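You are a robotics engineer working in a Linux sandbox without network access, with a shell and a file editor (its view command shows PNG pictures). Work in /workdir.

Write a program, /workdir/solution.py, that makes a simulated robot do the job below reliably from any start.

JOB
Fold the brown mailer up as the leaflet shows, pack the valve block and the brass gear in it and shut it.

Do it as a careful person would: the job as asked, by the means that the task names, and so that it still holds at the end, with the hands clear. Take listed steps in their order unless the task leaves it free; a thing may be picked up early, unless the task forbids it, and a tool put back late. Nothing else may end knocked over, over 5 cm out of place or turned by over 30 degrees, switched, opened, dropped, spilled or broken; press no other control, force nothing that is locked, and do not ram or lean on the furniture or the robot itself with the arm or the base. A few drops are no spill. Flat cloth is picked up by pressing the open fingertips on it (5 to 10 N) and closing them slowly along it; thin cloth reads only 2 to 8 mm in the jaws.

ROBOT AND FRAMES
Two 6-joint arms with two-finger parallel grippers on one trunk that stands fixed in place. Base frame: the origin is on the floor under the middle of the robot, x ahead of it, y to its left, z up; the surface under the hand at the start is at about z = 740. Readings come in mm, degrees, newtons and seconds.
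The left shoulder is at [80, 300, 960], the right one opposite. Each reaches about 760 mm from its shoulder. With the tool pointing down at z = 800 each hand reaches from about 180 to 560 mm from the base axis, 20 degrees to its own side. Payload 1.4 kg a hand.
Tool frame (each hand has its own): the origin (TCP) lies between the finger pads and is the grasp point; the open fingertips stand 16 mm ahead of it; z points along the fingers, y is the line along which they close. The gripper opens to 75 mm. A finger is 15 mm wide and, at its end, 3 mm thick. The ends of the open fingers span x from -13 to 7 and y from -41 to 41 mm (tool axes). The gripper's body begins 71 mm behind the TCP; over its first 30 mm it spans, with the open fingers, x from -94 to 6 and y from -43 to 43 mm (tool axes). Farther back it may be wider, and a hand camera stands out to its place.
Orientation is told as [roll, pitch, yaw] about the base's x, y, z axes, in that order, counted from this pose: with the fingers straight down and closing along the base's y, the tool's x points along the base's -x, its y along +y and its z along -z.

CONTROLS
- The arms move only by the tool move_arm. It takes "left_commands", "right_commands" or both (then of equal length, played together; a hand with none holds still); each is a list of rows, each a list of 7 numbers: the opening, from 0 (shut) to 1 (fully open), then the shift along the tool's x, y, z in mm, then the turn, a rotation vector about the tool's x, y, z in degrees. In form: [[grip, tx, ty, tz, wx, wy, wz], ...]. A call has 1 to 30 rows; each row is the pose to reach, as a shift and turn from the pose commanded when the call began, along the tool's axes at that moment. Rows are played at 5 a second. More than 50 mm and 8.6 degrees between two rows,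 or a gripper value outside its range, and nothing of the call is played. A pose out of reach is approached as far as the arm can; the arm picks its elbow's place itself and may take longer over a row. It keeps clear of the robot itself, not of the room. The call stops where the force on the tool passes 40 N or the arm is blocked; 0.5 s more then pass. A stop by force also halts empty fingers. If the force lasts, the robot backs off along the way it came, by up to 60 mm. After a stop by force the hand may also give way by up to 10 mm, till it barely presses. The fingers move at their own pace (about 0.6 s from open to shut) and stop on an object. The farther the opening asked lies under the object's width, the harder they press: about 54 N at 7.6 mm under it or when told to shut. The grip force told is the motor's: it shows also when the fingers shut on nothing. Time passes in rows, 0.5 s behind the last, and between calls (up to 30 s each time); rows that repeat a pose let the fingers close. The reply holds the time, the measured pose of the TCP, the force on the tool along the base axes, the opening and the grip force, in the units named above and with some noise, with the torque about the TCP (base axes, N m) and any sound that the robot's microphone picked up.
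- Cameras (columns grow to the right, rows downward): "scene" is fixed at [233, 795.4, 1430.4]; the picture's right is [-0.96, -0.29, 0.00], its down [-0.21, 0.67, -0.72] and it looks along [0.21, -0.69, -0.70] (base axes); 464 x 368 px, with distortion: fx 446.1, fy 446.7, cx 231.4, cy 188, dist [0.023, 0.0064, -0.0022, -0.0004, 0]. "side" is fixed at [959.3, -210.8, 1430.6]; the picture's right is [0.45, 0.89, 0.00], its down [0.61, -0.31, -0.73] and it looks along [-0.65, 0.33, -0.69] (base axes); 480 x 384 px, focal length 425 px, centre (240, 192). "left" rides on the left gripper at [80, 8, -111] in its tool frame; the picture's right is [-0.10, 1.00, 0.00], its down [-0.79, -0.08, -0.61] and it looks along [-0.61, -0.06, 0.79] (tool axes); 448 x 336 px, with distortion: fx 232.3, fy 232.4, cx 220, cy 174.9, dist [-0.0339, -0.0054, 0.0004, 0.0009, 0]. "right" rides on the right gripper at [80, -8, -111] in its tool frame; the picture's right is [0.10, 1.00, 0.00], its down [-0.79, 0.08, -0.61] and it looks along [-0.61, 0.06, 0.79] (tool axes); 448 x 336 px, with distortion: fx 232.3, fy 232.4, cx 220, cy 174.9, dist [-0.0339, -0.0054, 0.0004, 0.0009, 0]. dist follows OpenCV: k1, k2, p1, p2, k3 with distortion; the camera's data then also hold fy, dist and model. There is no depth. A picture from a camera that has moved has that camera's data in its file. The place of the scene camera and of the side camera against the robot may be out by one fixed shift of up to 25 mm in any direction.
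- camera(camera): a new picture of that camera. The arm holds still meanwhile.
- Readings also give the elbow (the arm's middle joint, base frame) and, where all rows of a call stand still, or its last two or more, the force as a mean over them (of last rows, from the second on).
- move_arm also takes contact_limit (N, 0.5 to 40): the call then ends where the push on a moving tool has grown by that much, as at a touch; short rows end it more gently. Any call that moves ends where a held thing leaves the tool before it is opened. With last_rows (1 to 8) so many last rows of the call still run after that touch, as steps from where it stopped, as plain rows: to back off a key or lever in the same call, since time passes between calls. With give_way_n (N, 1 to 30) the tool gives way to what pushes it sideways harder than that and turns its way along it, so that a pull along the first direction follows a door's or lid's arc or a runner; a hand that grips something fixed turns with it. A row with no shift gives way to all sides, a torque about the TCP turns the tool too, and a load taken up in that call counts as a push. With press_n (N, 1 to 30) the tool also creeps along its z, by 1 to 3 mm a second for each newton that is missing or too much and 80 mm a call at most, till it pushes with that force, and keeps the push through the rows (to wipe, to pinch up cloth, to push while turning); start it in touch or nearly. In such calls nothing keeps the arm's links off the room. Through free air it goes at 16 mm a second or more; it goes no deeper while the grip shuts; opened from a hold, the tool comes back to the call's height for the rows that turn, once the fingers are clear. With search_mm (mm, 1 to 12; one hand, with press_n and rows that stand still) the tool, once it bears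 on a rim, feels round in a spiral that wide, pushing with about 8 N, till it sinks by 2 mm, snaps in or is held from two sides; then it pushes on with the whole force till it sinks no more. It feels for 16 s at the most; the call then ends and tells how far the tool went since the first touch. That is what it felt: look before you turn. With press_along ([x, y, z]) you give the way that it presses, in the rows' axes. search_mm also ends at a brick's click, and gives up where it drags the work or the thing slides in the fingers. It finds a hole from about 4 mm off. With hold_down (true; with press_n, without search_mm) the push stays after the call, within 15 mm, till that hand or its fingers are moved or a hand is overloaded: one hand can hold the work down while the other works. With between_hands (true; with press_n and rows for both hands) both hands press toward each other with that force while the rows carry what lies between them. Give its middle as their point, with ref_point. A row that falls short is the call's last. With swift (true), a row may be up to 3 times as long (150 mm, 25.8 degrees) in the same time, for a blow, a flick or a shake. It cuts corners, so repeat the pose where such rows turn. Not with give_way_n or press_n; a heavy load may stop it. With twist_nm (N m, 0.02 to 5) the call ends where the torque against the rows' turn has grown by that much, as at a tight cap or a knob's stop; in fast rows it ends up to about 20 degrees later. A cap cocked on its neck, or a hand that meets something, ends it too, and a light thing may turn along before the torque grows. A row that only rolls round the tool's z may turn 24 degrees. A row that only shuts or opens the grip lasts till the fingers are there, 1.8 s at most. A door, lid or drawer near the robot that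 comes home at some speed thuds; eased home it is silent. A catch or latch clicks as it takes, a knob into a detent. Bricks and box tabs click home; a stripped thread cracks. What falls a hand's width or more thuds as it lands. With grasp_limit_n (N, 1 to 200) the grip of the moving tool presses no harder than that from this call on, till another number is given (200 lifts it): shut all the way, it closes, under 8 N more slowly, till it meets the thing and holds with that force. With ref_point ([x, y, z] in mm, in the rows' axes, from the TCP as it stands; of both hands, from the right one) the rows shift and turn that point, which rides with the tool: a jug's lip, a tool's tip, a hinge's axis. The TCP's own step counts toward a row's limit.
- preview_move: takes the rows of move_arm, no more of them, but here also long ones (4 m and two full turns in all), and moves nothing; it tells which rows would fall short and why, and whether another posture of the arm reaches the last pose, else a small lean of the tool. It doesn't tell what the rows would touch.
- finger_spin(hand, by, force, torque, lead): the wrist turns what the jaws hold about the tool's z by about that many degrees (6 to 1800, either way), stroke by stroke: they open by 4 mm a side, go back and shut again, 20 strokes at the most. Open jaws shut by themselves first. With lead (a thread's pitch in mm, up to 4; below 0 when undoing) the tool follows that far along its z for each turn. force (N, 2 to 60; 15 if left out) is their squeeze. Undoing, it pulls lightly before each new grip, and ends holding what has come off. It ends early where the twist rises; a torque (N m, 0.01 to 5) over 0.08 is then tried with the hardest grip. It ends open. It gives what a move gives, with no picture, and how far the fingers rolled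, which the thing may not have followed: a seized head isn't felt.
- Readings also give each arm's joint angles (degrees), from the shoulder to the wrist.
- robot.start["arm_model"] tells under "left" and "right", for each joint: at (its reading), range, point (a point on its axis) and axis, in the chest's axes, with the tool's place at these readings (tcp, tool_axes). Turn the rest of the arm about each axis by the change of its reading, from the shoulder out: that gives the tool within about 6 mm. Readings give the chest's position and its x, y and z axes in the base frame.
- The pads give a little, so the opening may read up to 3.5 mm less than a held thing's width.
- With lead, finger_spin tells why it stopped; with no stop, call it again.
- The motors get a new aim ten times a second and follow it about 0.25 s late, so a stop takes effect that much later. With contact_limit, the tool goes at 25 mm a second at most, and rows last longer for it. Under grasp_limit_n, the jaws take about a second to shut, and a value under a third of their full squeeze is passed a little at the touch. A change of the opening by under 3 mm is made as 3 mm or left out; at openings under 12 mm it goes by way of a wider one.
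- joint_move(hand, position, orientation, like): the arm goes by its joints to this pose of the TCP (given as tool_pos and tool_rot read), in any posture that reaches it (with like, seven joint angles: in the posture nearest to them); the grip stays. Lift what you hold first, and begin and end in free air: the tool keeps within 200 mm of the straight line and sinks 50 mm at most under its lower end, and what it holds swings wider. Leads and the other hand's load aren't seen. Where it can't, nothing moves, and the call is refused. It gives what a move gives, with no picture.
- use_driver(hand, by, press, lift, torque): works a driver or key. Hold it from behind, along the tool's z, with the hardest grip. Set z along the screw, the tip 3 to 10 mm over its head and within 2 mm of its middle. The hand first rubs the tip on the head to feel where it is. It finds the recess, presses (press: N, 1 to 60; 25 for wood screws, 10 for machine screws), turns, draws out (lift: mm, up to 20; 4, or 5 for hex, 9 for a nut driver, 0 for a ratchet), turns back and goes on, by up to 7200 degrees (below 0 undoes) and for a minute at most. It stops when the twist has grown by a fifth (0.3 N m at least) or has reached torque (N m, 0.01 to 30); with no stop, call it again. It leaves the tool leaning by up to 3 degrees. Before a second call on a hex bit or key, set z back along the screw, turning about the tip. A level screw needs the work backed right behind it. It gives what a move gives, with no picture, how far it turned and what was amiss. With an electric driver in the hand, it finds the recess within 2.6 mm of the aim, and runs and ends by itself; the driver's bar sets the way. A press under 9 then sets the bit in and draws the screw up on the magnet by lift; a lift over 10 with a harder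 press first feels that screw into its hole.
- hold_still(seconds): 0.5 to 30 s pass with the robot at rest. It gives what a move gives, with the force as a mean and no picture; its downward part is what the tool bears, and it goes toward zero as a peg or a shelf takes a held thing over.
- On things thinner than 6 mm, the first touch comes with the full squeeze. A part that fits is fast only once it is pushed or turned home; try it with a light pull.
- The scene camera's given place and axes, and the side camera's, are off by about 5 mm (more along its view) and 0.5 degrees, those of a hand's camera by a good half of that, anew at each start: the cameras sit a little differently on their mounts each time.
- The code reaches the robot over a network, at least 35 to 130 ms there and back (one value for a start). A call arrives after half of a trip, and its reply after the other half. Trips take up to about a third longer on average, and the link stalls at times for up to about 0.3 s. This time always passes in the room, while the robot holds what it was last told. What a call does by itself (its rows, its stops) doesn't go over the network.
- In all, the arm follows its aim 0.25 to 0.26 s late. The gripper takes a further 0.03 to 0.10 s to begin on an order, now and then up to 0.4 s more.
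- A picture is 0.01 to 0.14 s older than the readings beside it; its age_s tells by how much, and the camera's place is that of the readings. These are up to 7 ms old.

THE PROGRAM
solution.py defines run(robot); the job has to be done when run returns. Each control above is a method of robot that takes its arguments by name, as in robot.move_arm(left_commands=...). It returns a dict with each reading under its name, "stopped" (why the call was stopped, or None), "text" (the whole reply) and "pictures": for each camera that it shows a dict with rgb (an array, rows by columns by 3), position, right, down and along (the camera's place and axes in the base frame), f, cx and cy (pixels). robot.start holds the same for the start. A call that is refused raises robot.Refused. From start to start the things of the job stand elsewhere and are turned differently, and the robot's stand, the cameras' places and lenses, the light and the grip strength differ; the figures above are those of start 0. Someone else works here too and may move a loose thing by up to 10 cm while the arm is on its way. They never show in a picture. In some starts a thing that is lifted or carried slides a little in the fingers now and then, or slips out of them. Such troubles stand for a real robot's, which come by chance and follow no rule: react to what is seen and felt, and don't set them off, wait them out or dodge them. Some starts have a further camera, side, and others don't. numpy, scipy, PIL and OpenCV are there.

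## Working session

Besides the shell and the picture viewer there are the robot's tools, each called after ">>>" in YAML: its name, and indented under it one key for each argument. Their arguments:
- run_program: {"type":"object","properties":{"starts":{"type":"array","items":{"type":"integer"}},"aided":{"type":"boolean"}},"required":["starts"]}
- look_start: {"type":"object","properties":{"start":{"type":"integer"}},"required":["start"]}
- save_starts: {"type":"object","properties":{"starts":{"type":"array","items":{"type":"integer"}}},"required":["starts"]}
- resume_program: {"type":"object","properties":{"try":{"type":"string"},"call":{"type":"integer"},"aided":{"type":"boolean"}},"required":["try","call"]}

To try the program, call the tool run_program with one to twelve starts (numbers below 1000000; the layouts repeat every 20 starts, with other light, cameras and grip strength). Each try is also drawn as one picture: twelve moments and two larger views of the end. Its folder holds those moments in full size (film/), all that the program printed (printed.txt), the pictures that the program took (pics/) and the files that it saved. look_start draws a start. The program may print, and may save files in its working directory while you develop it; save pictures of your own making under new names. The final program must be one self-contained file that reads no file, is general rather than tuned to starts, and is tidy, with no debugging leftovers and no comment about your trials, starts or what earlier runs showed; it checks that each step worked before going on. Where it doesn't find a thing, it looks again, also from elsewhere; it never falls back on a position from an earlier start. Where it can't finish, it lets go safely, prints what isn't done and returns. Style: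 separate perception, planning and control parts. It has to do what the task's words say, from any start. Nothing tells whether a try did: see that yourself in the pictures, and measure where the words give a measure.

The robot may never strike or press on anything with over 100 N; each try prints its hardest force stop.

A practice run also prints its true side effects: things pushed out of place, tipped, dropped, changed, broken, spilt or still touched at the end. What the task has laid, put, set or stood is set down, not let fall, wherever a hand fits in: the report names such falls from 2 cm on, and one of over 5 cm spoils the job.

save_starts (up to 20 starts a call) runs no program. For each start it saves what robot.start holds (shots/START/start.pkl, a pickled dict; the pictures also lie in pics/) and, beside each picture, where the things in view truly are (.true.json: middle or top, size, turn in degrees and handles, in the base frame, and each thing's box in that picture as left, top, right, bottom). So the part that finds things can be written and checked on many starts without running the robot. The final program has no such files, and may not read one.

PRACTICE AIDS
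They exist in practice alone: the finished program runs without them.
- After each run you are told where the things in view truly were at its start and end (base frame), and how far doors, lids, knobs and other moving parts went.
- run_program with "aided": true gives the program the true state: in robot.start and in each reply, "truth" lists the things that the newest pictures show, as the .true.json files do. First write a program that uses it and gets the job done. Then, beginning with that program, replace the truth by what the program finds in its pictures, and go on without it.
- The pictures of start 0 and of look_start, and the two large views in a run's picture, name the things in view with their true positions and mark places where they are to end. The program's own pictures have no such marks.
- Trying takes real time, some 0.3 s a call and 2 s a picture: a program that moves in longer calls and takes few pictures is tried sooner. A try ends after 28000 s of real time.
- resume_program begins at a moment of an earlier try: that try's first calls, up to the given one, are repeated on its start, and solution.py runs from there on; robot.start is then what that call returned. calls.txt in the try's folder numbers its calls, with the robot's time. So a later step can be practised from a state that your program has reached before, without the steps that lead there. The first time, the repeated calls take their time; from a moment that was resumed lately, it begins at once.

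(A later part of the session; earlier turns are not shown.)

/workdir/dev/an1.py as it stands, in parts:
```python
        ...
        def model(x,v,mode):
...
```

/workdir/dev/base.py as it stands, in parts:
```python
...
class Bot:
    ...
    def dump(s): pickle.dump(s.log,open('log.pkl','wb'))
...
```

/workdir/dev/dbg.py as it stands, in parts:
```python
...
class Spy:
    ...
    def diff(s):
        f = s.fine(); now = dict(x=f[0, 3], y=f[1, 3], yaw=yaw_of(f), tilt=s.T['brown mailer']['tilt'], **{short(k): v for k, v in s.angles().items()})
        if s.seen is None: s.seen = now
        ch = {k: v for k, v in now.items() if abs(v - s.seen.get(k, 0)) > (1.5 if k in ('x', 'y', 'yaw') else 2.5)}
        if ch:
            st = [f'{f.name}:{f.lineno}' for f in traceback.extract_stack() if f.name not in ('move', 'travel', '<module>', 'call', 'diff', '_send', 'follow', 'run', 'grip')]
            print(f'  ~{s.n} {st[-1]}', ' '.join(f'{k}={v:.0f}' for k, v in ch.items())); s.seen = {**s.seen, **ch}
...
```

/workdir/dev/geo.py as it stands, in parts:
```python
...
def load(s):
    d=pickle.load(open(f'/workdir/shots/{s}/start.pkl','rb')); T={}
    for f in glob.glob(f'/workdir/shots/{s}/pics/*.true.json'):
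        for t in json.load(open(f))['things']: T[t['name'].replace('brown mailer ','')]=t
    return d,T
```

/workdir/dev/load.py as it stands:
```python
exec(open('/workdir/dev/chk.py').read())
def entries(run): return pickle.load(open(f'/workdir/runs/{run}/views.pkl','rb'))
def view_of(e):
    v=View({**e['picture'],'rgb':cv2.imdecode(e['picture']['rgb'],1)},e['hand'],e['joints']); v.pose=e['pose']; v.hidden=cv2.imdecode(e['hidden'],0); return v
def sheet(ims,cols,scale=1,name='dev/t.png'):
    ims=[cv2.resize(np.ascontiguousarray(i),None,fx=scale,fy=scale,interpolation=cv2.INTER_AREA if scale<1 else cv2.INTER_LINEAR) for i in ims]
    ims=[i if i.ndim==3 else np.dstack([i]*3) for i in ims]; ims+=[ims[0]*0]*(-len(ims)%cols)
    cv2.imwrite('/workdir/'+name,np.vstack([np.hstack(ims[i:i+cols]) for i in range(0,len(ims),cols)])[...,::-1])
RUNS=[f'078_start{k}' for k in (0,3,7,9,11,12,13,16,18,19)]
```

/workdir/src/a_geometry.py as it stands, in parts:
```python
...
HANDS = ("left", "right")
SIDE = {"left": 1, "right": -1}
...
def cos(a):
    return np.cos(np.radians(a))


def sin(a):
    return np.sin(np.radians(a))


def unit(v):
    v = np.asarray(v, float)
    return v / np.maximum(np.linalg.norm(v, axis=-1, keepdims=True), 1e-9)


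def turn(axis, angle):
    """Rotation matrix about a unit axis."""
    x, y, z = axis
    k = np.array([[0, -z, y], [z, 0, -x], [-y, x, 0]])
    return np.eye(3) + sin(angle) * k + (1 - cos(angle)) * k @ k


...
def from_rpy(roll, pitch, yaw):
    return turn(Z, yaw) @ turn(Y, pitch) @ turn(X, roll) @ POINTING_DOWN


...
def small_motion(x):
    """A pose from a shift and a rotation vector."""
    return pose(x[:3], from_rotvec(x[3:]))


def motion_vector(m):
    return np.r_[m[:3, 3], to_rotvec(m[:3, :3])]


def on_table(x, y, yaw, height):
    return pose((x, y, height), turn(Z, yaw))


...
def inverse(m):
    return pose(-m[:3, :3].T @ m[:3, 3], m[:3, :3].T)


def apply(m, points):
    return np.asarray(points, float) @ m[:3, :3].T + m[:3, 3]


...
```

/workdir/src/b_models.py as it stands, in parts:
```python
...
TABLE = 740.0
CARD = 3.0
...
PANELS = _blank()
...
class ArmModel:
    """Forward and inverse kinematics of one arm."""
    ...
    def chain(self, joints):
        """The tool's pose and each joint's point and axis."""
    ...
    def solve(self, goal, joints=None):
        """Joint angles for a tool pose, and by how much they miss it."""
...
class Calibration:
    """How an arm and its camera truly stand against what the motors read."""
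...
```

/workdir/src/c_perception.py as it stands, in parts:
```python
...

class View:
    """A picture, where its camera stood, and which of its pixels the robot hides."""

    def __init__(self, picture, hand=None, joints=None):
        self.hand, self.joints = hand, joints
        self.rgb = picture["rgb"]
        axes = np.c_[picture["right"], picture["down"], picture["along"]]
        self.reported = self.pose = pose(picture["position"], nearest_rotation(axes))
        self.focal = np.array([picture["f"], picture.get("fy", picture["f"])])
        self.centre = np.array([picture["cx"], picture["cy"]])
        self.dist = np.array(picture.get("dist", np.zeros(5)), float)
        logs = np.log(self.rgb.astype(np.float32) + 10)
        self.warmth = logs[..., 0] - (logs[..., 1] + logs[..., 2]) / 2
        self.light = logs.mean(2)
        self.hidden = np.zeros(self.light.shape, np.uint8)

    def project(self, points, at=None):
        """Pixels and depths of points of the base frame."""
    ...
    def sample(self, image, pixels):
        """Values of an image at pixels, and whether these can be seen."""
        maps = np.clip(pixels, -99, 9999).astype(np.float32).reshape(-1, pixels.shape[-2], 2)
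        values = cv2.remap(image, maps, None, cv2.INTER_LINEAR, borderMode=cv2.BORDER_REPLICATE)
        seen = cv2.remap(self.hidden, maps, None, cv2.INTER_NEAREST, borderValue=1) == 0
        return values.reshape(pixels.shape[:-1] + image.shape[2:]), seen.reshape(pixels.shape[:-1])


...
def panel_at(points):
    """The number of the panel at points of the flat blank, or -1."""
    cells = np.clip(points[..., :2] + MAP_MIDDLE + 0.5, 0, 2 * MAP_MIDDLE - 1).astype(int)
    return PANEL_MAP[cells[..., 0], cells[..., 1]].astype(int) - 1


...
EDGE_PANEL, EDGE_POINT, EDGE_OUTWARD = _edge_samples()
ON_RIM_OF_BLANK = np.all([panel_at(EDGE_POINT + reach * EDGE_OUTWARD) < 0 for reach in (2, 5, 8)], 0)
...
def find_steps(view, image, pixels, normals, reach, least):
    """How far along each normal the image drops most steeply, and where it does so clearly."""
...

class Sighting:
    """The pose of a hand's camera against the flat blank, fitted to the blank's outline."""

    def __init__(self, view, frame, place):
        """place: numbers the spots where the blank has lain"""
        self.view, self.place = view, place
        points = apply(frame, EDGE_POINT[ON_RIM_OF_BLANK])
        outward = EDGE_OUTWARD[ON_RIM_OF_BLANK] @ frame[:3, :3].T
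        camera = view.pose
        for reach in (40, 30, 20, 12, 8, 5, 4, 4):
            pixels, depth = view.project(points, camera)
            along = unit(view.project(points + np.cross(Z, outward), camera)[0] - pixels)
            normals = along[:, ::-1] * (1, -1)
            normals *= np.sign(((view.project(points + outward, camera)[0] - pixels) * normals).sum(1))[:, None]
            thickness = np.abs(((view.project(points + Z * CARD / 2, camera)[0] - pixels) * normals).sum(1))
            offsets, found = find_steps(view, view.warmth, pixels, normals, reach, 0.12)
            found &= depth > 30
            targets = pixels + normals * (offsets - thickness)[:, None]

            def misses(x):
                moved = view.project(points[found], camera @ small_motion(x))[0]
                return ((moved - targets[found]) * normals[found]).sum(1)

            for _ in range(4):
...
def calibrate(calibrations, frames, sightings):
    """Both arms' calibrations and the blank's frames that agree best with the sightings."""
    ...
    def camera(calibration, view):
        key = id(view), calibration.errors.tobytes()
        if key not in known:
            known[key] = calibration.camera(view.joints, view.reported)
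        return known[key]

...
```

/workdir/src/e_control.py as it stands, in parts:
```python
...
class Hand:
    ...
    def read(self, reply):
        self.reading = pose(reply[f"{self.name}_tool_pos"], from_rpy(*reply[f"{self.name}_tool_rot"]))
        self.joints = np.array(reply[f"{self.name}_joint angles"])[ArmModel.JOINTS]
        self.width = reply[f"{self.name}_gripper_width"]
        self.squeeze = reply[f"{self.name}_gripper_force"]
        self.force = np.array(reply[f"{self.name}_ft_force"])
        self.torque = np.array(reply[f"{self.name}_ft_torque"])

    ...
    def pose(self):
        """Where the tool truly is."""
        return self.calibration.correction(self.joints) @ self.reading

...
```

```bash
cd /workdir && python3 - <<'E'
s=open('src/c_perception.py').read()
s=s.replace('''        logs = np.log(self.rgb.astype(np.float32) + 10)
        self.warmth = logs[..., 0] - (logs[..., 1] + logs[..., 2]) / 2
        self.light = logs.mean(2)
        self.hidden = np.zeros(self.light.shape, np.uint8)
''','''        logs = np.log(self.rgb.astype(np.float32) + 6)
        self.light, self.colour = logs.mean(2), -np.diff(logs, axis=2)
        self.hidden = np.zeros(self.light.shape, np.uint8)
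        self.balance(CARD_COLOUR)

    def balance(self, card):
        """Takes out the camera's colour cast, given how it shows the card."""
        self.tint = self.colour - np.float32(card)
        self.cardness = np.clip(1 - np.linalg.norm(self.tint, axis=2) / 0.15, -1, 1)
''')
s=s.replace('''class View:''','''CARD_COLOUR = np.array([0.12, 0.25])  # logarithms of red over green and of green over blue


class View:''',1)
s=s.replace("find_steps(view, view.warmth, pixels, normals, reach, 0.12)","find_steps(view, view.cardness, pixels, normals, reach, 0.6)")
s=s.replace('''class Sighting:''','''CELL = 4.0
GROUND = np.stack(np.meshgrid(np.arange(-200, 900, CELL), np.arange(-650, 650, CELL), [TABLE], indexing="ij"), -1)[:, :, 0]


def mosaic(views, layer):
    """One layer of the pictures, laid out on the table's plane, and where any picture shows it."""
    total, weights = 0, np.zeros(GROUND.shape[:2] + (1,))
    for view in views:
        pixels, depth = view.project(GROUND)
        values, seen = view.sample(getattr(view, layer), pixels)
        steepness = unit(view.pose[:3, 3] - GROUND)[..., 2]
        weight = (seen * (depth > 30) * (steepness > 0.25) * steepness ** 4)[..., None]
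        total, weights = total + weight * values.reshape(*weight.shape[:2], -1), weights + weight
    return (total / (weights + 1e-9)).astype(np.float32), weights[..., 0] > 0


def find_blank(views):
    """The frame of the flat blank, roughly, and how well its shape fits there (1 at best)."""
    ground = mosaic(views, "cardness")[0][..., 0]
    half = int(340 / CELL)
    around = np.stack(np.meshgrid(*[np.arange(-half, half + 1) * CELL] * 2, [0], indexing="ij"), -1)[:, :, 0]
    best = (-1, None)
    for yaw in range(-180, 180, 3):
        inside = (panel_at(around @ turn(Z, yaw)) >= 0).astype(np.float32)
        ring = cv2.dilate(inside, np.ones((15, 15), np.uint8)) - inside
        _, fit, _, (column, row) = cv2.minMaxLoc(cv2.matchTemplate(ground, inside / inside.sum() - ring / ring.sum(), cv2.TM_CCORR))
        if fit > best[0]:
            best = fit, on_table(*GROUND[row + half, column + half, :2], yaw, TABLE)
    return best[1], best[0] / 2


def card_colour(views, frame):
    """The colour in which these pictures show the middle of the flat blank."""
    spots = apply(frame, [(u, v, CARD) for u in range(-80, 220, 12) for v in range(-60, 61, 12)])
    samples = [view.sample(view.colour, view.project(spots)[0]) for view in views]
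    colours = np.vstack([values[seen] for values, seen in samples])
    return np.median(colours, 0) if len(colours) else CARD_COLOUR


class Sighting:''')
open('src/c_perception.py','w').write(s)
E
cat > dev/p3.py <<'E'
exec(open('/workdir/dev/load.py').read())
import time
np.set_printoptions(precision=2)
def survey(r):
    E=entries(r); st=pickle.load(open(f'/workdir/shots/{int(r.split("start")[1])%20}/start.pkl','rb'))
    V=[view_of(e) for e in E]; t=time.time(); F,fit=find_blank(V); t1=time.time()-t; T=E[0]['frame']
    cal={h:Calibration(ArmModel(st['arm_model'][h],np.array(st['chest position']))) for h in HANDS}
    s=f'{r[4:]} fit {fit:.2f} rough {motion_vector(inverse(T)@F)[[0,1,5]]}'
    for h in HANDS:
        c=card_colour([v for v in V if v.hand==h],F)
        for v in V:
            if v.hand==h: v.balance(c)
    for k in range(2):
        S=[Sighting(v,F,0) for v in V]; G=[x for x in S if x.good]
        cal,(F,)=calibrate(cal,[F],G)
        for v in V: v.pose=cal[v.hand].camera(v.joints,v.reported)
        res=np.array([motion_vector(inverse(F@x.camera)@x.view.pose) for x in G])
        s+=f' | n={len(G)} F{motion_vector(inverse(T)@F)[[0,1,5]]} res {np.sqrt((res[:,:3]**2).sum(1).mean()):.1f} {np.sqrt((res[:,3:]**2).sum(1).mean()):.2f}'
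    print(s,f'{t1:.1f} {time.time()-t:.1f}s',''.join('#' if x.good else '.' for x in S)); return E,V,F,cal
if __name__=='__main__':
    out={}
    for r in RUNS:
        E,V,F,cal=survey(r); out[r]=([v.pose for v in V],F,[v.colour[0,0]-v.tint[0,0] for v in V])
    pickle.dump(out,open('/tmp/cal.pkl','wb'))
E
python3 dev/p3.py
```

```text
start0 fit 0.69 rough [-8.12 12.33  0.01] | n=19 F[-1.56 -5.91 -1.43] res 6.8 1.09 | n=19 F[-1.72 -4.08 -1.32] res 7.1 1.09 0.6 4.2s ################.###
start3 fit 0.63 rough [-4.4  -0.37 -3.34] | n=17 F[-3.55  0.85  1.18] res 10.2 1.55 | n=17 F[-2.61  2.23  1.33] res 18.5 2.32 0.5 3.9s ###.############.##.
start7 fit 0.59 rough [-10.24   2.7   -0.86] | n=20 F[-2.57  6.88  0.67] res 6.6 0.93 | n=20 F[-2.56  6.91  0.68] res 6.3 0.90 0.4 3.5s ####################
start9 fit 0.70 rough [ 0.26 -2.59  0.18] | n=19 F[-9.    6.35 -0.13] res 5.1 0.95 | n=19 F[-9.8   6.25 -0.26] res 5.0 0.91 0.5 3.8s ######.#############
start11 fit 0.64 rough [ 5.21  6.7  -0.29] | n=20 F[-9.55 -0.36  0.63] res 7.9 1.19 | n=20 F[-13.98  -4.36   0.42] res 7.8 1.19 0.5 4.4s ####################
start12 fit 0.55 rough [-23.84   9.37   2.27] | n=18 F[-11.29   7.85   1.22] res 11.3 1.07 | n=18 F[14.04 -4.34 -0.37] res 3.2 0.61 0.5 4.1s ##########.########.
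start13 fit 0.69 rough [-16.57   8.4    0.25] | n=18 F[ 6.87 -5.53 -0.37] res 5.6 0.74 | n=18 F[ 9.21 -3.78 -0.12] res 4.8 0.71 0.5 4.2s ####.###########.###
start16 fit 0.70 rough [10.93  5.34 -0.48] | n=19 F[-13.6   -7.09   0.11] res 5.8 0.98 | n=19 F[-13.32  -8.01   0.22] res 6.1 1.24 0.5 3.9s ######.#############
start18 fit 0.54 rough [-10.49  -3.04  -1.6 ] | n=18 F[2.96 5.49 1.11] res 4.1 0.70 | n=18 F[2.9  5.46 1.1 ] res 4.7 0.74 0.5 3.7s ##########.########.
start19 fit 0.66 rough [-4.87 -5.82 -1.36] | n=17 F[-0.5  -5.85 -1.17] res 3.6 0.70 | n=17 F[-0.56 -5.85 -1.17] res 3.6 0.70 0.5 3.9s ##########.#####.##.
```

```bash
cd /workdir && cat > dev/p4.py <<'E'
__name__='x'; exec(open('/workdir/dev/p3.py').read())
E,V,F,cal=survey(sys.argv[1]); np.set_printoptions(precision=1)
S=[Sighting(v,F,0) for v in V]
for k in range(4): cal,(F,)=calibrate(cal,[F],[s for s in S if s.good])
print(motion_vector(inverse(E[0]['frame'])@F)); print([cal[h].errors for h in HANDS])
ims=[]
for x in S:
    v=x.view; v.pose=cal[v.hand].camera(v.joints,v.reported); m=motion_vector(inverse(F@x.camera)@v.pose); print(x.good,x.support,m,np.linalg.norm(x.weight@m).round(1))
    im=cv2.resize(v.rgb,None,fx=2,fy=2,interpolation=cv2.INTER_CUBIC)
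    for cam,c in ((F@x.camera,(255,0,0)),(v.pose,(0,0,255))):
        for p in v.project(apply(F,EDGE_POINT[ON_RIM_OF_BLANK]),cam)[0]: cv2.circle(im,tuple(np.clip(p*2+.5,-99,9999).round().astype(int)),1,c,-1)
    ims.append(im[:420])
sheet([ims[int(i)] for i in sys.argv[2:]] or ims[:1],2,0.8)
E
python3 dev/p4.py 078_start7 1 2 3 4 5 6
```

```text
start7 fit 0.59 rough [-10.24   2.7   -0.86] | n=20 F[-2.57  6.88  0.67] res 6.6 0.93 | n=20 F[-2.56  6.91  0.68] res 6.3 0.90 0.5 3.7s ####################
[-2.6  6.9  0.   0.   0.   0.7]
[array([ 0.4,  0.3, -1.3,  1.7,  2.7, -4.2,  1.4, -4.2, -2.4, -0.1,  0.3,  0.4]), array([ 1.8,  0.1, -1.1,  0.2,  2.3, -0.8,  0.8, -3.3,  3.1,  0. , -0. , -0.1])]
True 85 [ 6.  -8.6  1.1 -1.  -0.6  0.2] 3.9
True 290 [-0.1 -1.  -2.9 -0.3 -0.1 -0.1] 4.9
True 204 [-2.4 -1.1  0.5 -0.4 -0.2 -0.3] 5.4
True 203 [-0.   1.7  0.1  0.2 -0.4 -0.1] 4.0
True 200 [-2.3  3.2 -0.1  0.4  0.6 -0.4] 4.6
True 176 [ 4.7 -0.3  2.8 -0.1 -0.8 -0.5] 4.2
True 87 [ 1.3  2.2  0.8  0.6 -0.3 -0.5] 2.6
True 103 [ 2.7  1.3  1.6  0.7 -0.4  0.1] 3.0
True 84 [ 7.7  4.3  2.9  0.7 -0.2  0.4] 6.1
True 84 [ 6.1 -8.9  0.2 -1.1 -0.8  0.1] 3.4
True 207 [-2.4 -1.3 -1.4  0.   0.2  0.1] 3.3
True 193 [ 4.9 -2.6 -1.6 -0.6 -0.1  0.1] 7.2
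True 143 [ 8.7  0.3  1.1 -0.4 -0.   0.3] 11.4
True 78 [-2.4 11.2  2.7  1.5  0.7  0.5] 6.6
True 150 [ 1.4  4.3 -2.3  0.6 -0.9  0.5] 5.7
True 252 [-1.6  2.4 -0.4  0.5  0.   0.3] 4.0
True 152 [-2.8  0.5  1.   0.1  0.7  0.6] 4.7
True 145 [-0.9  2.   0.9  0.6  0.1 -0.2] 2.9
True 186 [-5.7  7.5  0.9  1.1 -0.  -0.7] 8.2
True 207 [-2.5 -1.1 -0.7 -0.1  0.4 -0.3] 3.6
```

View /workdir/dev/t.png

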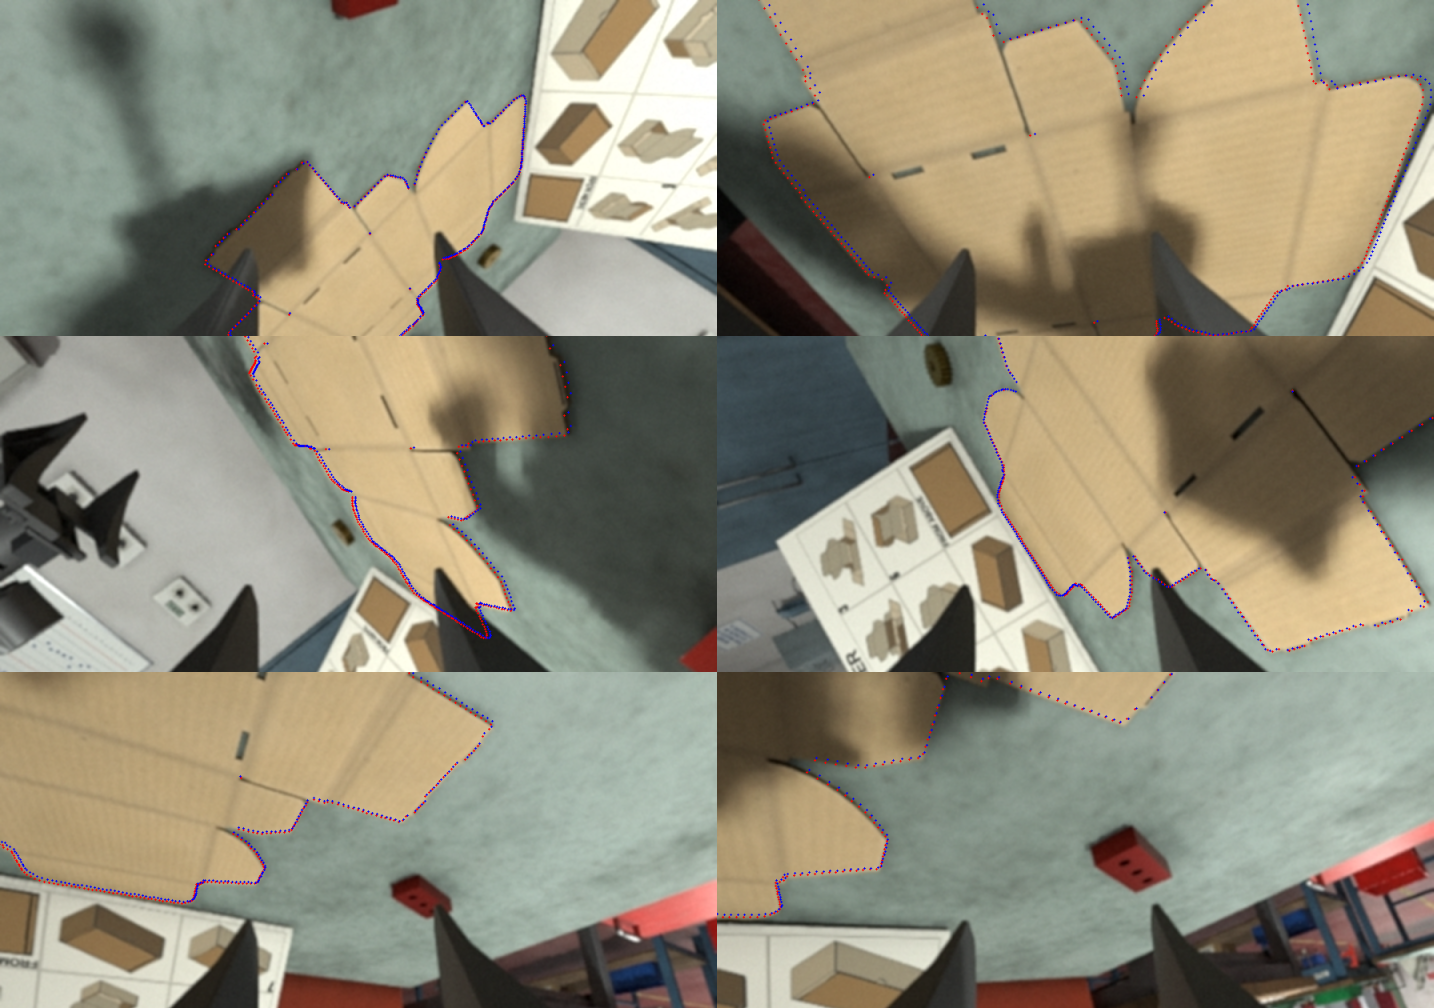

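```bash
cd /workdir && cat > dev/p5.py <<'E'
__name__='x'; exec(open('/workdir/dev/p3.py').read())
D=[]
for r in RUNS:
    E,V,F,cal=survey(r)
    for h in HANDS:
        rows=[]
        for k,v in enumerate(V):
            if v.hand!=h: continue
            s=Sighting(v,F,0)
            if s.good: rows.append(dict(k=k%10,q=v.joints,prev=V[k-1].joints if k%10 else cal[h].model.at,rep=v.reported,cam=s.camera,W=s.weight,sup=s.support,age=E[k]['picture'].get('age_s')))
        D.append(dict(run=r,hand=h,F=E[0]['frame'],rows=rows,model={k:getattr(cal[h].model,k) for k in ('at','range','points','axes','tool')}))
pickle.dump(D,open('/tmp/D.pkl','wb'))
E
python3 dev/p5.py >/dev/null; cat > dev/p6.py <<'E'
exec(open('/workdir/dev/chk.py').read()); np.set_printoptions(precision=2)
D=pickle.load(open('/tmp/D.pkl','rb'))
# linear model: camera twist (in camera frame) per parameter
def twist(cam,point,axis): # rotation of 1 deg
    R=cam[:3,:3]; return np.r_[np.radians(np.cross(axis,cam[:3,3]-point))@R,axis@R]
def shift(cam,d): return np.r_[d@cam[:3,:3],0,0,0]
for d in D:
    A=ArmModel.__new__(ArmModel); A.__dict__.update(d['model']); d['A']=A
    for r in d['rows']:
        tool,P,X_=A.chain(r['q']); cam=r['rep']; r['y']=motion_vector(inverse(cam)@d['F']@r['cam'])
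        J=np.array([twist(cam,p,a) for p,a in zip(P,X_)]); g=(np.cross(apply(tool,Calibration.WEIGHT_AT)-P,-Z)*X_).sum(1)/100
        links=np.vstack([P,tool[:3,3]]); 
        tilt=[]
        for j in range(6):
            nxt=X_[j-1] if j else X
            e1=unit(np.cross(X_[j],nxt)) if np.linalg.norm(np.cross(X_[j],nxt))>.1 else unit(links[j]-links[j-1]); e2=np.cross(X_[j],e1)
            tilt.append(twist(cam,P[j],e1))
        r['B']=dict(off=J,mount=np.eye(6),sag=J*g[:,None],scale=J*((r['q']-A.at)/90)[:,None],back=J*np.sign(r['q']-r['prev'])[:,None],
            length=np.array([shift(cam,unit(links[j+1]-links[j])) for j in range(1,6)]),base=np.array([shift(cam,e) for e in np.eye(3)]+[twist(cam,P[0],e) for e in np.eye(3)[:2]]),tilt=np.array(tilt),
            s1=J*sin(r['q'])[:,None],c1=J*cos(r['q'])[:,None],gsign=J*np.tanh(g*5)[:,None],
            frame=np.array([shift(cam,X),shift(cam,Y),twist(cam,d['F'][:3,3],Z)]))
def fit(spread,common=(),show=False):
    """marginal likelihood; 'common' terms have a shared mean"""
    keys=list(spread); s=np.concatenate([np.broadcast_to(spread[k],len(D[0]['rows'][0]['B'][k])) for k in keys]); out=[]; H=0; b=0
    for d in D:
        Jm=np.vstack([r['W']@np.vstack([r['B'][k] for k in keys]).T for r in d['rows']]); y=np.concatenate([r['W']@r['y'] for r in d['rows']])
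        C=np.vstack([r['W']@np.vstack([r['B'][k] for k in common]).T for r in d['rows']]); K=np.linalg.inv(np.eye(len(y))+(Jm*s**2)@Jm.T)
        H=H+C.T@K@C; b=b+C.T@K@y; out.append((Jm,y,C,K))
    m=np.linalg.solve(H+np.eye(len(H))*.1,b); ll=0; res=[]; xs=[]
    for Jm,y,C,K in out:
        y=y-C@m; ll+=y@K@y-np.linalg.slogdet(K)[1]; x=s**2*(Jm.T@K@y); xs.append(x); res.append(y-Jm@x)
    if show:
        print('common',m); xs=np.array(xs); i=0
        for k in keys: n=len(D[0]['rows'][0]['B'][k]); print(k,np.sqrt((xs[:,i:i+n]**2).mean(0))); i+=n
        print('rms per hand',np.array([np.sqrt((r**2).mean()) for r in res]))
    return ll,np.sqrt((np.concatenate(res)**2).mean())
base=dict(off=1.5,mount=[2,2,2,.3,.3,.3],frame=[.5,.5,.2])
if __name__=='__main__':
  print(fit(base,['sag'],True))
  for k,v in dict(sag=.3,scale=.7,back=.2,length=2,base=[3,3,3,.3,.3],tilt=.4,s1=1,c1=1,gsign=.3).items(): print(k,np.array(fit({**base,k:v},['sag'])),'common',np.array(fit(base,['sag']+[k]*(k!='sag'))))
E
python3 dev/p6.py
```

```text
common [ 0.   -0.01 -0.11  0.62  0.23  1.16]
off [1.2  1.13 1.78 2.91 1.67 2.36]
mount [2.17 2.36 4.14 0.31 0.31 0.23]
frame [2.67 2.14 0.83]
rms per hand [1.47 1.8  7.8  7.11 1.94 1.52 1.72 1.98 2.09 2.15 2.12 1.69 1.5  1.48 3.01 2.05 1.6  1.77 1.5  1.55]
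(np.float64(12388.23710616893), np.float64(2.9239709084647156))
sag [11554.96     2.83] common [12388.24     2.92]
scale [10466.92     2.62] common [12102.45     2.89]
back [10108.68     2.56] common [11850.24     2.85]
length [10171.34     2.61] common [12089.02     2.89]
base [9252.57    2.53] common [11100.83     2.76]
tilt [11373.08     2.71] common [12003.95     2.87]
s1 [11188.16     2.76] common [12196.04     2.91]
c1 [10711.92     2.66] common [11909.48     2.86]
gsign [12185.32     2.88] common [12305.74     2.91]
```

```bash
cd /workdir && cat > dev/p7.py <<'E'
__name__='x'; exec(open('/workdir/dev/p6.py').read())
print([(r['k'],r['sup'],r['y'].round(0).tolist()) for d in D[2:4] for r in d['rows'] if np.abs(r['y'][3:]).max()>6 or np.abs(r['y'][:3]).max()>25])
del D[2:4]
base['off']=2; opts=dict(sag=.3,scale=.7,back=.2,length=2,base=[3,3,3,.3,.3],tilt=.4,s1=1,c1=1,gsign=.3); com=['sag']
for it in range(4):
    R=[(fit({**base,k:v},com),k,0) for k,v in opts.items() if k not in base]+[(fit(base,com+[k]),k,1) for k in list(opts)+['mount'] if k not in com]
    R.sort(); print(np.array(fit(base,com)),[(int(a[0]),k,c) for a,k,c in R[:6]])
    _,k,c=R[0]
    if c: com.append(k)
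    else: base[k]=opts[k]
fit(base,com,True)
E
python3 dev/p7.py
```

```text
[(0, 140, [-25.0, -33.0, 24.0, -3.0, 7.0, -5.0]), (1, 144, [-17.0, -8.0, 2.0, -2.0, 4.0, -7.0]), (2, 132, [-4.0, -8.0, -3.0, 1.0, 3.0, -8.0]), (4, 122, [-1.0, 12.0, 12.0, 1.0, 6.0, -4.0]), (5, 186, [-3.0, 1.0, 20.0, 1.0, 6.0, -3.0]), (7, 131, [-8.0, 17.0, 7.0, 2.0, 6.0, -6.0]), (8, 183, [-6.0, 7.0, 4.0, 1.0, 3.0, -8.0]), (9, 140, [-26.0, -34.0, 25.0, -3.0, 7.0, -5.0]), (0, 127, [24.0, -36.0, 51.0, -6.0, -4.0, 1.0]), (9, 115, [27.0, -29.0, 44.0, -5.0, -5.0, 0.0])]
[5953.04    1.87] [(3358, 'base', 0), (4669, 'c1', 0), (4707, 'length', 0), (4917, 'scale', 0), (4946, 'back', 0), (4968, 'base', 1)]
[3358.58    1.25] [(3152, 'back', 1), (3180, 'base', 1), (3249, 'c1', 1), (3275, 'length', 0), (3286, 'back', 0), (3294, 'gsign', 1)]
[3152.95    1.17] [(2982, 'base', 1), (3090, 'length', 0), (3109, 'c1', 1), (3117, 'sag', 0), (3121, 'tilt', 1), (3125, 'scale', 1)]
[2982.2     1.15] [(2923, 'length', 0), (2946, 'sag', 0), (2955, 'c1', 1), (2959, 'tilt', 1), (2961, 's1', 1), (2965, 'scale', 1)]
common [ 0.    0.13 -0.19  0.46  0.75 -1.03 -0.06 -0.13 -0.11 -0.13 -0.07 -0.2   5.05 -0.39 -2.25 -0.03 -1.05]
off [0.52 0.66 1.03 2.69 1.67 2.28]
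mount [2.09 1.4  2.01 0.16 0.17 0.15]
frame [0.21 0.08 0.17]
base [7.51 2.87 2.41 0.21 0.21]
length [1.09 1.97 2.   0.79 1.03]
rms per hand [0.81 1.31 0.92 0.99 0.84 0.98 1.01 1.28 0.87 0.84 0.83 0.93 2.3  1.04 0.74 0.8  0.92 0.98]
```

```bash
cd /workdir && cat > dev/p8.py <<'E'
__name__='x'; exec(open('/workdir/dev/p6.py').read())
del D[2:4]
for d in D:
    for r in d['rows']:
        cam=r['rep']; r['B']['base']=np.array([shift(cam,e) for e in np.eye(3)]+[twist(cam,np.array([0,0,960.]),e) for e in np.eye(3)])
spread=dict(off=[1,1,1.3,2.5,2,2.3],mount=[2,2,2,.25,.25,.25],base=[10,10,5,.7,.7,.7],frame=[.3,.3,.2])
keys=list(spread); s=np.concatenate([spread[k] for k in keys]); np.set_printoptions(precision=1)
for d in D:
    Jm=np.vstack([r['W']@np.vstack([r['B'][k] for k in keys]).T for r in d['rows']]); y=np.concatenate([r['W']@(r['y']-np.array([0,0,.4,.5,.2,0])@r['B']['sag']+.1*r['B']['back'].sum(0)) for r in d['rows']])
    x=s**2*(Jm.T@np.linalg.solve(np.eye(len(y))+(Jm*s**2)@Jm.T,y)); print(d['run'][4:],d['hand'][0],x[:6],x[6:12],x[12:18],np.sqrt(((y-Jm@x)**2).mean()).round(2))
E
python3 dev/p8.py; python3 - <<'E'
import pickle
for k in (0,7,9,11,12,13,16,17,18):
    s=pickle.load(open(f'/workdir/shots/{k}/start.pkl','rb')); print(k,s['chest position'],s['chest axes'],s['arm_model']['left']['point'][0],s['arm_model']['right']['point'][0])
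E
```

```text
start0 l [-0.4  0.7 -0.5 -1.6 -1.7 -0.8] [ 1.1  3.  -1.2 -0.   0.  -0. ] [-3.   0.7 -0.   0.1 -0.9  0.3] 1.19
start0 r [-1.1  1.2 -0.5  1.7 -3.6  1.3] [ 0.7 -1.7 -3.2  0.3  0.   0. ] [10.1 -3.8  2.4 -0.5 -0.2 -0.3] 1.6
start7 l [ 0.2  0.8 -1.1  1.8  2.5 -4.8] [ 2.  -2.5 -3.4 -0.1  0.3  0.2] [ 4.9 -8.2 -2.7  0.1 -0.8 -0.3] 1.15
start7 r [ 0.   1.  -0.8 -0.1  2.4 -1.8] [-0.8 -3.7  1.5 -0.   0.   0. ] [-1.   5.7  0.3  0.2 -0.9  0. ] 1.41
start9 l [-0.1  1.9 -0.7  1.9  2.2  2. ] [-0.8 -1.9  4.1 -0.  -0.  -0. ] [ 7.5 -2.5  1.4 -0.3 -1.3 -0.2] 1.11
start9 r [-0.3  0.8 -0.8  2.4 -0.5  1.9] [ 1.9  1.4  3.7  0.3  0.  -0. ] [10.2 -2.  -5.2  0.  -1.   0.1] 1.45
start11 l [-0.6  0.6 -1.4  4.3 -0.8 -2.5] [-1.7  0.8 -1.  -0.1  0.3  0.3] [14.2 -1.4 -3.6  0.1 -0.3 -0.1] 1.29
start11 r [-0.1  0.8 -1.3  3.   2.3 -1. ] [-0.5 -1.6 -4.7  0.   0.3  0.2] [ 9.9  5.1 -1.2  0.1 -0.4  0.2] 1.52
start12 l [-0.1  0.7 -0.8 -4.  -1.6 -1.5] [ 1.3 -2.5  1.  -0.2  0.1  0.1] [-14.    0.9  -1.8   0.1  -1.1   0.4] 1.24
start12 r [ 0.1  1.  -0.5 -3.6  0.4 -0.3] [ 1.9 -2.   5.3 -0.   0.1 -0. ] [-10.6   1.    6.7  -0.   -0.6  -0.2] 1.1
start13 l [ 0.   0.9 -0.7 -3.   1.1 -4.7] [ 0.1 -0.6 -0.3 -0.1  0.   0.1] [-10.2  -5.8   5.7  -0.1  -0.5   0.2] 1.08
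start13 r [ 0.2  0.3 -0.6 -2.7  1.3  0.1] [ 1.5 -2.7 -0.5 -0.1 -0.2 -0.2] [-9.6  2.7  0.9 -0.1 -0.7 -0.1] 1.38
start16 l [ 0.3  2.1 -1.8  3.7  2.7 -3.6] [-1.6 -2.4  0.1 -0.  -0.3 -0.1] [11.5 -3.   5.  -0.1 -0.4 -0.5] 2.47
start16 r [-0.5  0.8 -0.4  2.7 -0.5 -0.8] [ 3.5 -2.5  0.9 -0.2  0.1 -0.1] [12.7  0.9 -1.9 -0.  -0.8  0.1] 1.35
start18 l [-0.1  1.1 -1.   0.2 -0.3  2.9] [-3.3 -3.4  3.7  0.1  0.2  0.2] [ 1.4  2.2 -2.8  0.3 -1.1  0. ] 1.24
start18 r [-0.2  1.1 -0.3 -2.8 -0.1  2.1] [-0.2 -3.3  0.5 -0.   0.2  0.2] [-7.8  0.6  3.4 -0.1 -1.  -0.3] 1.26
start19 l [-0.2  1.4 -1.3  0.5  0.5  1.1] [-1.4 -1.2  0.9  0.1 -0.2 -0.1] [ 0.3 -1.3 -2.5 -0.4 -1.2  0.1] 1.17
start19 r [-0.4  1.6 -1.2  2.7 -0.1  0.7] [ 5.4 -0.9  0.3 -0.1  0.1 -0.1] [11.1 -2.1  1.5  0.4 -0.7  0.1] 1.21
0 [-0.0, -0.1, 960.0] [[1.0, 0.0, 0.0], [0.0, 1.0, 0.0], [0.0, 0.0, 1.0]] [60.0, 300.0, -40.9] [60.0, -300.0, -40.9]
7 [-0.1, -0.1, 960.0] [[1.0, 0.0, 0.0], [0.0, 1.0, 0.0], [0.0, 0.0, 1.0]] [60.0, 300.0, -40.9] [60.0, -300.0, -40.9]
9 [-0.1, -0.0, 959.8] [[1.0, 0.0, 0.0], [0.0, 1.0, 0.0], [0.0, 0.0, 1.0]] [60.0, 300.0, -40.9] [60.0, -300.0, -40.9]
11 [0.2, -0.1, 959.9] [[1.0, 0.0, 0.0], [0.0, 1.0, 0.0], [0.0, 0.0, 1.0]] [60.0, 300.0, -40.9] [60.0, -300.0, -40.9]
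12 [-0.1, -0.0, 960.1] [[1.0, 0.0, 0.0], [0.0, 1.0, 0.0], [0.0, 0.0, 1.0]] [60.0, 300.0, -40.9] [60.0, -300.0, -40.9]
13 [0.1, 0.1, 959.9] [[1.0, 0.0, 0.0], [0.0, 1.0, 0.0], [0.0, 0.0, 1.0]] [60.0, 300.0, -40.9] [60.0, -300.0, -40.9]
16 [0.1, 0.1, 960.0] [[1.0, 0.0, 0.0], [0.0, 1.0, 0.0], [0.0, 0.0, 1.0]] [60.0, 300.0, -40.9] [60.0, -300.0, -40.9]
17 [0.1, 0.0, 959.9] [[1.0, 0.0, 0.0], [0.0, 1.0, 0.0], [0.0, 0.0, 1.0]] [60.0, 300.0, -40.9] [60.0, -300.0, -40.9]
18 [-0.0, -0.1, 959.9] [[1.0, 0.0, 0.0], [0.0, 1.0, 0.0], [0.0, 0.0, 1.0]] [60.0, 300.0, -40.9] [60.0, -300.0, -40.9]
```

```bash
cd /workdir && cat > dev/p9.py <<'E'
__name__='x'; exec(open('/workdir/dev/p6.py').read())
del D[2:4]; del D[12]
for d in D:
    A=d['A']; t0,P0,X0=A.chain(A.at)
    for r in d['rows']:
        cam=r['rep']; tool,P,X_=A.chain(r['q']); B=r['B']
        B['toolrot']=np.array([twist(cam,tool[:3,3],e) for e in tool[:3,:3].T]); B['worldrot']=np.array([twist(cam,tool[:3,3],e) for e in np.eye(3)])
        B['shift']=np.array([shift(cam,e) for e in np.eye(3)]); B['trunk']=np.array([twist(cam,np.array([0,0,960.]),e) for e in np.eye(3)])
        B['offtcp']=np.array([twist(cam,tool[:3,3],a) for a in X_])
        B['off0']=np.array([twist(cam,p,a)-shift(cam,np.radians(np.cross(a0,t0[:3,3]-p0))) for p,a,p0,a0 in zip(P,X_,P0,X0)])
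base=dict(off=[.6,.6,.6,2.5,2.5,2.5],mount=[2,2,2,.25,.25,.25],frame=[.3,.3,.2]); com=['sag','back']
small={**base,'off':.7}
for name,b in dict(base=base,tool={**small,'toolrot':2.5},world={**small,'worldrot':2.5},shift={**base,'shift':8},offtcp={**small,'offtcp':2.5},off0={**small,'off0':[.5,.5,.5,2.5,2.5,2.5]},
   both={**base,'shift':8,'toolrot':1},trunk={**base,'shift':8,'trunk':.4}).items(): print(name,np.array(fit(b,com)),np.array(fit(b,com+['trunk','shift'])))
E
python3 dev/p9.py
```

```text
base [5526.26    1.91] [4582.84    1.66]
tool [5859.19    1.91] [4921.87    1.66]
world [5301.06    1.77] [4742.19    1.62]
shift [2833.73    1.24] [2406.55    1.06]
offtcp [5165.74    1.81] [4444.47    1.6 ]
off0 [2788.7     1.23] [2377.2     1.06]
both [2902.48    1.24] [2481.19    1.06]
trunk [2486.09    1.02] [2394.7     1.01]
```

```bash
cd /workdir && cat > dev/p10.py <<'E'
src=open('/workdir/dev/p9.py').read(); exec(src[:src.index('base=dict')])
for d in D:
    A=d['A']; s=SIDE[d['hand']]; t0,P0,X0=A.chain(A.at)
    refs={n:A.chain(A.solve(pose((x,s*y,z),from_rpy(0,0,0)))[0]) for n,(x,y,z) in dict(a=(350,300,950),b=(400,150,800),c=(400,0,760),d=(400,300,760)).items()}
    for r in d['rows']:
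        cam=r['rep']; tool,P,X_=A.chain(r['q']); B=r['B']; J=B['off']
        for n,(t,Pr,Xr) in refs.items(): B['off'+n]=np.array([twist(cam,p,a)-shift(cam,np.radians(np.cross(a0,t[:3,3]-p0))) for p,a,p0,a0 in zip(P,X_,Pr,Xr)])
        lev=lambda pt,j: np.cross(pt-P[j],-Z)@X_[j]/100
        W=apply(tool,Calibration.WEIGHT_AT)
        B['grav']=np.array([J[1]*lev(P[2],1),J[1]*lev(P[3],1),J[1]*lev(W,1),J[2]*lev(P[3],2),J[2]*lev(W,2),J[3]*lev(W,3),J[4]*lev(W,4),J[5]*lev(W,5)])
        B['coff']=J[1:4]; B['cshift']=B['shift']*np.array([1,s,1])[:,None]
off=[.5,.5,.5,2.5,2.5,2.5]
for k in 'abcd0':
    b=dict(off=.3,mount=[2,2,2,.25,.25,.25],frame=[.3,.3,.2],shift=2); b['off'+k]=off
    print(k,np.array(fit(b,['grav','back','coff','cshift'])))
b=dict(off=off,mount=[2,2,2,.25,.25,.25],frame=[.3,.3,.2],shift=[9,4,3])
for c in (['grav'],['grav','back'],['grav','back','cshift'],['grav','back','coff','cshift'],['grav','back','coff','cshift','mount']): print(c,np.array(fit(b,c)))
c=['grav','back','cshift']; fit(b,c,True)
for k,v in dict(grav=.1,scale=.3,back=.1,length=1.5,trunk=.2,tilt=.2,toolrot=.5,gsign=.1).items(): print(k,np.array(fit({**b,k:v},c)),np.array(fit(b,c+[k]*(k not in c))))
E
python3 dev/p10.py
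```

```text
a [2584.02    1.21]
b [2615.22    1.21]
c [2672.51    1.21]
d [2588.79    1.21]
0 [2688.4     1.21]
['grav'] [2947.04    1.32]
['grav', 'back'] [2710.02    1.22]
['grav', 'back', 'cshift'] [2697.59    1.22]
['grav', 'back', 'coff', 'cshift'] [2678.36    1.21]
['grav', 'back', 'coff', 'cshift', 'mount'] [2665.47    1.21]
common [ 0.59 -0.9   0.55  0.86 -0.34  0.61 -0.   -1.19 -0.04 -0.03 -0.11 -0.11 -0.04 -0.27  3.34 -2.43 -0.81]
off [0.42 0.3  0.31 2.56 1.62 2.18]
mount [2.22 1.78 2.8  0.19 0.17 0.16]
frame [0.01 0.02 0.05]
shift [9.94 3.15 2.52]
rms per hand [1.14 1.57 1.26 1.16 1.27 1.22 1.08 1.38 1.16 1.13 0.94 1.07 1.22 1.2  1.33 1.27 1.22]
grav [2719.86    1.19] [2697.59    1.22]
scale [2726.59    1.15] [2591.38    1.17]
back [2724.92    1.16] [2697.59    1.22]
length [2654.2     1.16] [2599.98    1.18]
trunk [2481.77    1.06] [2335.87    1.05]
tilt [2471.31    1.02] [2518.13    1.14]
toolrot [2729.04    1.22] [2694.08    1.22]
gsign [2703.29    1.2 ] [2647.49    1.2 ]
```

```bash
cd /workdir && cat > dev/p11.py <<'E'
src=open('/workdir/dev/p10.py').read(); exec(src[:src.index('off=[.5')])
for d in D:
    A=d['A']; s=SIDE[d['hand']]
    for r in d['rows']:
        cam=r['rep']; tool,P,X_=A.chain(r['q']); B=r['B']; J=B['off']; W=apply(tool,Calibration.WEIGHT_AT)
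        B['ctrunk']=B['trunk']*np.array([s,1,s])[:,None]; B['ctilt']=B['tilt']
        B['cscale']=B['scale']; B['roll']=np.array([s*J[0],s*J[4],s*J[5]])
        loc=inverse(cam)@d['F']; dist=-(cam[2,3]-740)/cam[2,2]
        B['zoom']=np.array([np.r_[unit(loc[:3,3]+loc[:3,0]*60)*np.linalg.norm(loc[:3,3])/100,0,0,0]]); 
        B['gs']=np.array([B['sag'][j] for j in (1,2,3,4)])
        B['b1']=B['back'].sum(0)[None]
        B['pitch']=B['trunk'][1:2]; B['rx']=B['trunk'][0:1]; B['rz']=B['trunk'][2:3]
        B['j0tilt']=np.array([twist(cam,P[0],X_[1])])
b=dict(off=[.5,.5,.5,2.5,2.,2.2],mount=[2,2,2.5,.2,.2,.2],frame=[.3,.3,.2],shift=[9,4,3]); c=['gs','cshift']
opts=dict(back=.1,b1=.1,length=1.5,pitch=.2,rx=.2,rz=.2,tilt=.2,scale=.3,zoom=.3,coff=0,ctrunk=0,grav=0,mount=0,roll=0,c1=0,s1=0,gsign=0)
for it in range(4):
    R=[(fit({**b,k:v},c),k,0) for k,v in opts.items() if k not in b and v]+[(fit(b,c+[k]),k,1) for k in opts if k not in c]
    R.sort(); print(np.array(fit(b,c)),[(int(a[0]),k,cc) for a,k,cc in R[:7]])
    _,k,cc=R[0]
    if cc: c.append(k)
    else: b[k]=opts[k]
print(c); fit(b,c,True)
E
python3 dev/p11.py
```

```text
[3078.37    1.36] [(2578, 'ctrunk', 1), (2581, 'pitch', 1), (2720, 'tilt', 0), (2807, 'back', 1), (2811, 'c1', 1), (2812, 'pitch', 0), (2830, 'gsign', 1)]
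[2578.6     1.16] [(2367, 'back', 1), (2415, 'b1', 1), (2440, 'gsign', 1), (2455, 'b1', 0), (2456, 'c1', 1), (2471, 's1', 1), (2480, 'back', 0)]
[2367.89    1.07] [(2291, 'c1', 1), (2302, 'gsign', 1), (2314, 'coff', 1), (2319, 'grav', 1), (2320, 's1', 1), (2331, 'scale', 1), (2336, 'tilt', 1)]
[2291.25    1.04] [(2263, 'gsign', 1), (2266, 'scale', 1), (2268, 's1', 1), (2269, 'grav', 1), (2269, 'rx', 0), (2270, 'tilt', 1), (2280, 'pitch', 0)]
['gs', 'cshift', 'ctrunk', 'back', 'c1', 'gsign']
common [-0.11 -0.19  0.28  0.76  3.81 -2.04 -5.2   0.03 -1.04  0.39 -0.05  0.04  0.05 -0.11 -0.09 -0.23  0.32 -0.63  0.42  0.35 -0.21  0.07  0.    1.23  0.93  0.2   0.09 -0.25]
off [0.39 0.27 0.28 2.62 1.56 2.17]
mount [2.07 1.76 2.81 0.15 0.16 0.14]
frame [0.01 0.02 0.04]
shift [10.04  3.16  2.52]
rms per hand [0.86 1.43 1.01 1.   0.98 0.98 1.03 1.37 0.89 0.83 0.95 1.02 1.03 0.85 0.91 1.01 1.14]
```

```bash
cd /workdir && cat > dev/p12.py <<'E'
exec(open('/workdir/dev/load.py').read()); np.set_printoptions(precision=2)
D=pickle.load(open('/tmp/D.pkl','rb')); del D[2:4]; CAL=pickle.load(open('/tmp/cal.pkl','rb')) if 0 else None
idx=np.flatnonzero(ON_RIM_OF_BLANK); P=EDGE_POINT[idx]; O=EDGE_OUTWARD[idx]
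key=[(list(PANELS)[EDGE_PANEL[i]].replace('left ','').replace('right ',''),round(EDGE_OUTWARD[i,0],2),round(EDGE_OUTWARD[i,1]*np.sign(EDGE_POINT[i,1]),2)) for i in idx]
keys=sorted(set(key)); K=np.array([keys.index(k) for k in key]); nk=len(keys)
# unknowns: offset per segment, height: const none, slope on lid, slope on side, blur bias (px), thickness gain
H=np.eye(nk+6)*np.r_[[1]*nk,[.01]*6]*.5; b=np.zeros(nk+6); cnt=np.zeros(nk)
for d in D:
    E=entries(d['run']); V=[view_of(e) for e in E if e['hand']==d['hand']]; c=card_colour(V,d['F'])
    for r in d['rows']:
        v=V[r['k']]; v.balance(c); cam=r['cam']; px,dep=v.project(P,cam)
        t=unit(v.project(P+np.cross(Z,O),cam)[0]-px); n=t[:,::-1]*(1,-1); go=((v.project(P+O,cam)[0]-px)*n).sum(1); n*=np.sign(go)[:,None]; go=np.abs(go)
        gz=((v.project(P+Z,cam)[0]-px)*n).sum(1); off,f=find_steps(v,v.cardness,px,n,4,.9); y=off-1.5*np.abs(gz); f&=(dep>30)&(np.abs(y)<1.5)
        J=np.array([((v.project(P,cam@small_motion(.01*e))[0]-px)*n).sum(1)/.01 for e in np.eye(6)]).T[f]
        G=np.c_[np.eye(nk)[K]*go[:,None],gz*np.maximum(P[:,0]-56,0)/100,gz*np.maximum(np.abs(P[:,1])-98,0)/100,gz*np.maximum(-P[:,0]-56,0)/100,np.ones(len(P)),np.maximum(gz,0),np.maximum(-gz,0)][f]
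        Q=np.eye(f.sum())-J@np.linalg.solve(J.T@J+1e-4*np.eye(6),J.T); H+=G.T@Q@G; b+=G.T@Q@y[f]; cnt+=np.bincount(K[f],minlength=nk)
x=np.linalg.solve(H,b)
for k,v,c in zip(keys,x,cnt): print(k,round(v,2),int(c),P[K==keys.index(k)][:,:2].__abs__().mean(0).round())
print('lid, side, front slopes; bias px; top edge; bottom edge',x[nk:])
E
python3 dev/p12.py | sed 's/np.float64//g'
```

```text
('back', (0.0), (1.0)) 0.09 4 [59. 95.]
('back ear', (0.0), (1.0)) 0.54 1894 [ 81. 147.]
('back ear', (0.86), (0.52)) -0.37 1423 [109. 135.]
('back ear', (1.0), (0.04)) -0.35 1019 [117. 113.]
('front', (-1.0), (0.0)) 0.7 2130 [119.  52.]
('front', (-0.92), (-0.4)) -0.14 92 [111.   4.]
('front', (-0.39), (-0.92)) -0.51 95 [116.   8.]
('front', (0.0), (1.0)) 0.0 0 [59. 95.]
('front ear', (-1.0), (0.04)) -0.03 651 [117. 109.]
('front ear', (-0.86), (0.52)) -0.22 699 [109. 135.]
('front ear', (0.0), (1.0)) 0.5 1128 [ 81. 147.]
('inner', (-1.0), (0.04)) -0.61 1817 [ 53. 198.]
('inner', (0.0), (1.0)) 1.32 2685 [ 24. 229.]
('inner', (1.0), (0.04)) -0.63 2269 [ 53. 198.]
('lid', (0.0), (1.0)) 1.21 226 [225.  87.]
('lid', (1.0), (0.0)) 0.64 112 [229.  85.]
('outer', (-1.0), (0.0)) 0.58 344 [ 58. 155.]
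('outer', (0.0), (1.0)) 1.1 119 [ 55. 161.]
('outer', (1.0), (0.0)) 0.66 503 [ 58. 155.]
('rim', (-1.0), (0.0)) -0.2 136 [ 54. 165.]
('rim', (1.0), (0.0)) -0.13 178 [ 54. 165.]
('tuck', (0.0), (1.0)) 0.64 1574 [249.  82.]
('tuck', (0.35), (0.94)) -0.44 304 [273.  80.]
('tuck', (0.71), (0.71)) -0.74 308 [280.  76.]
('tuck', (0.95), (0.32)) -0.42 312 [284.  68.]
('tuck', (1.0), (0.0)) 0.23 2269 [286.  32.]
('wing', (-0.82), (0.57)) -0.21 787 [130. 108.]
('wing', (-0.68), (0.73)) -0.33 806 [142. 122.]
('wing', (-0.51), (0.86)) -0.03 970 [159. 135.]
('wing', (0.0), (1.0)) 0.2 1356 [186. 141.]
('wing', (0.95), (0.31)) 0.59 2287 [213. 114.]
lid, side, front slopes; bias px; top edge; bottom edge [ 0.17 -0.08 -0.19  0.13 -0.52 -0.73]
```

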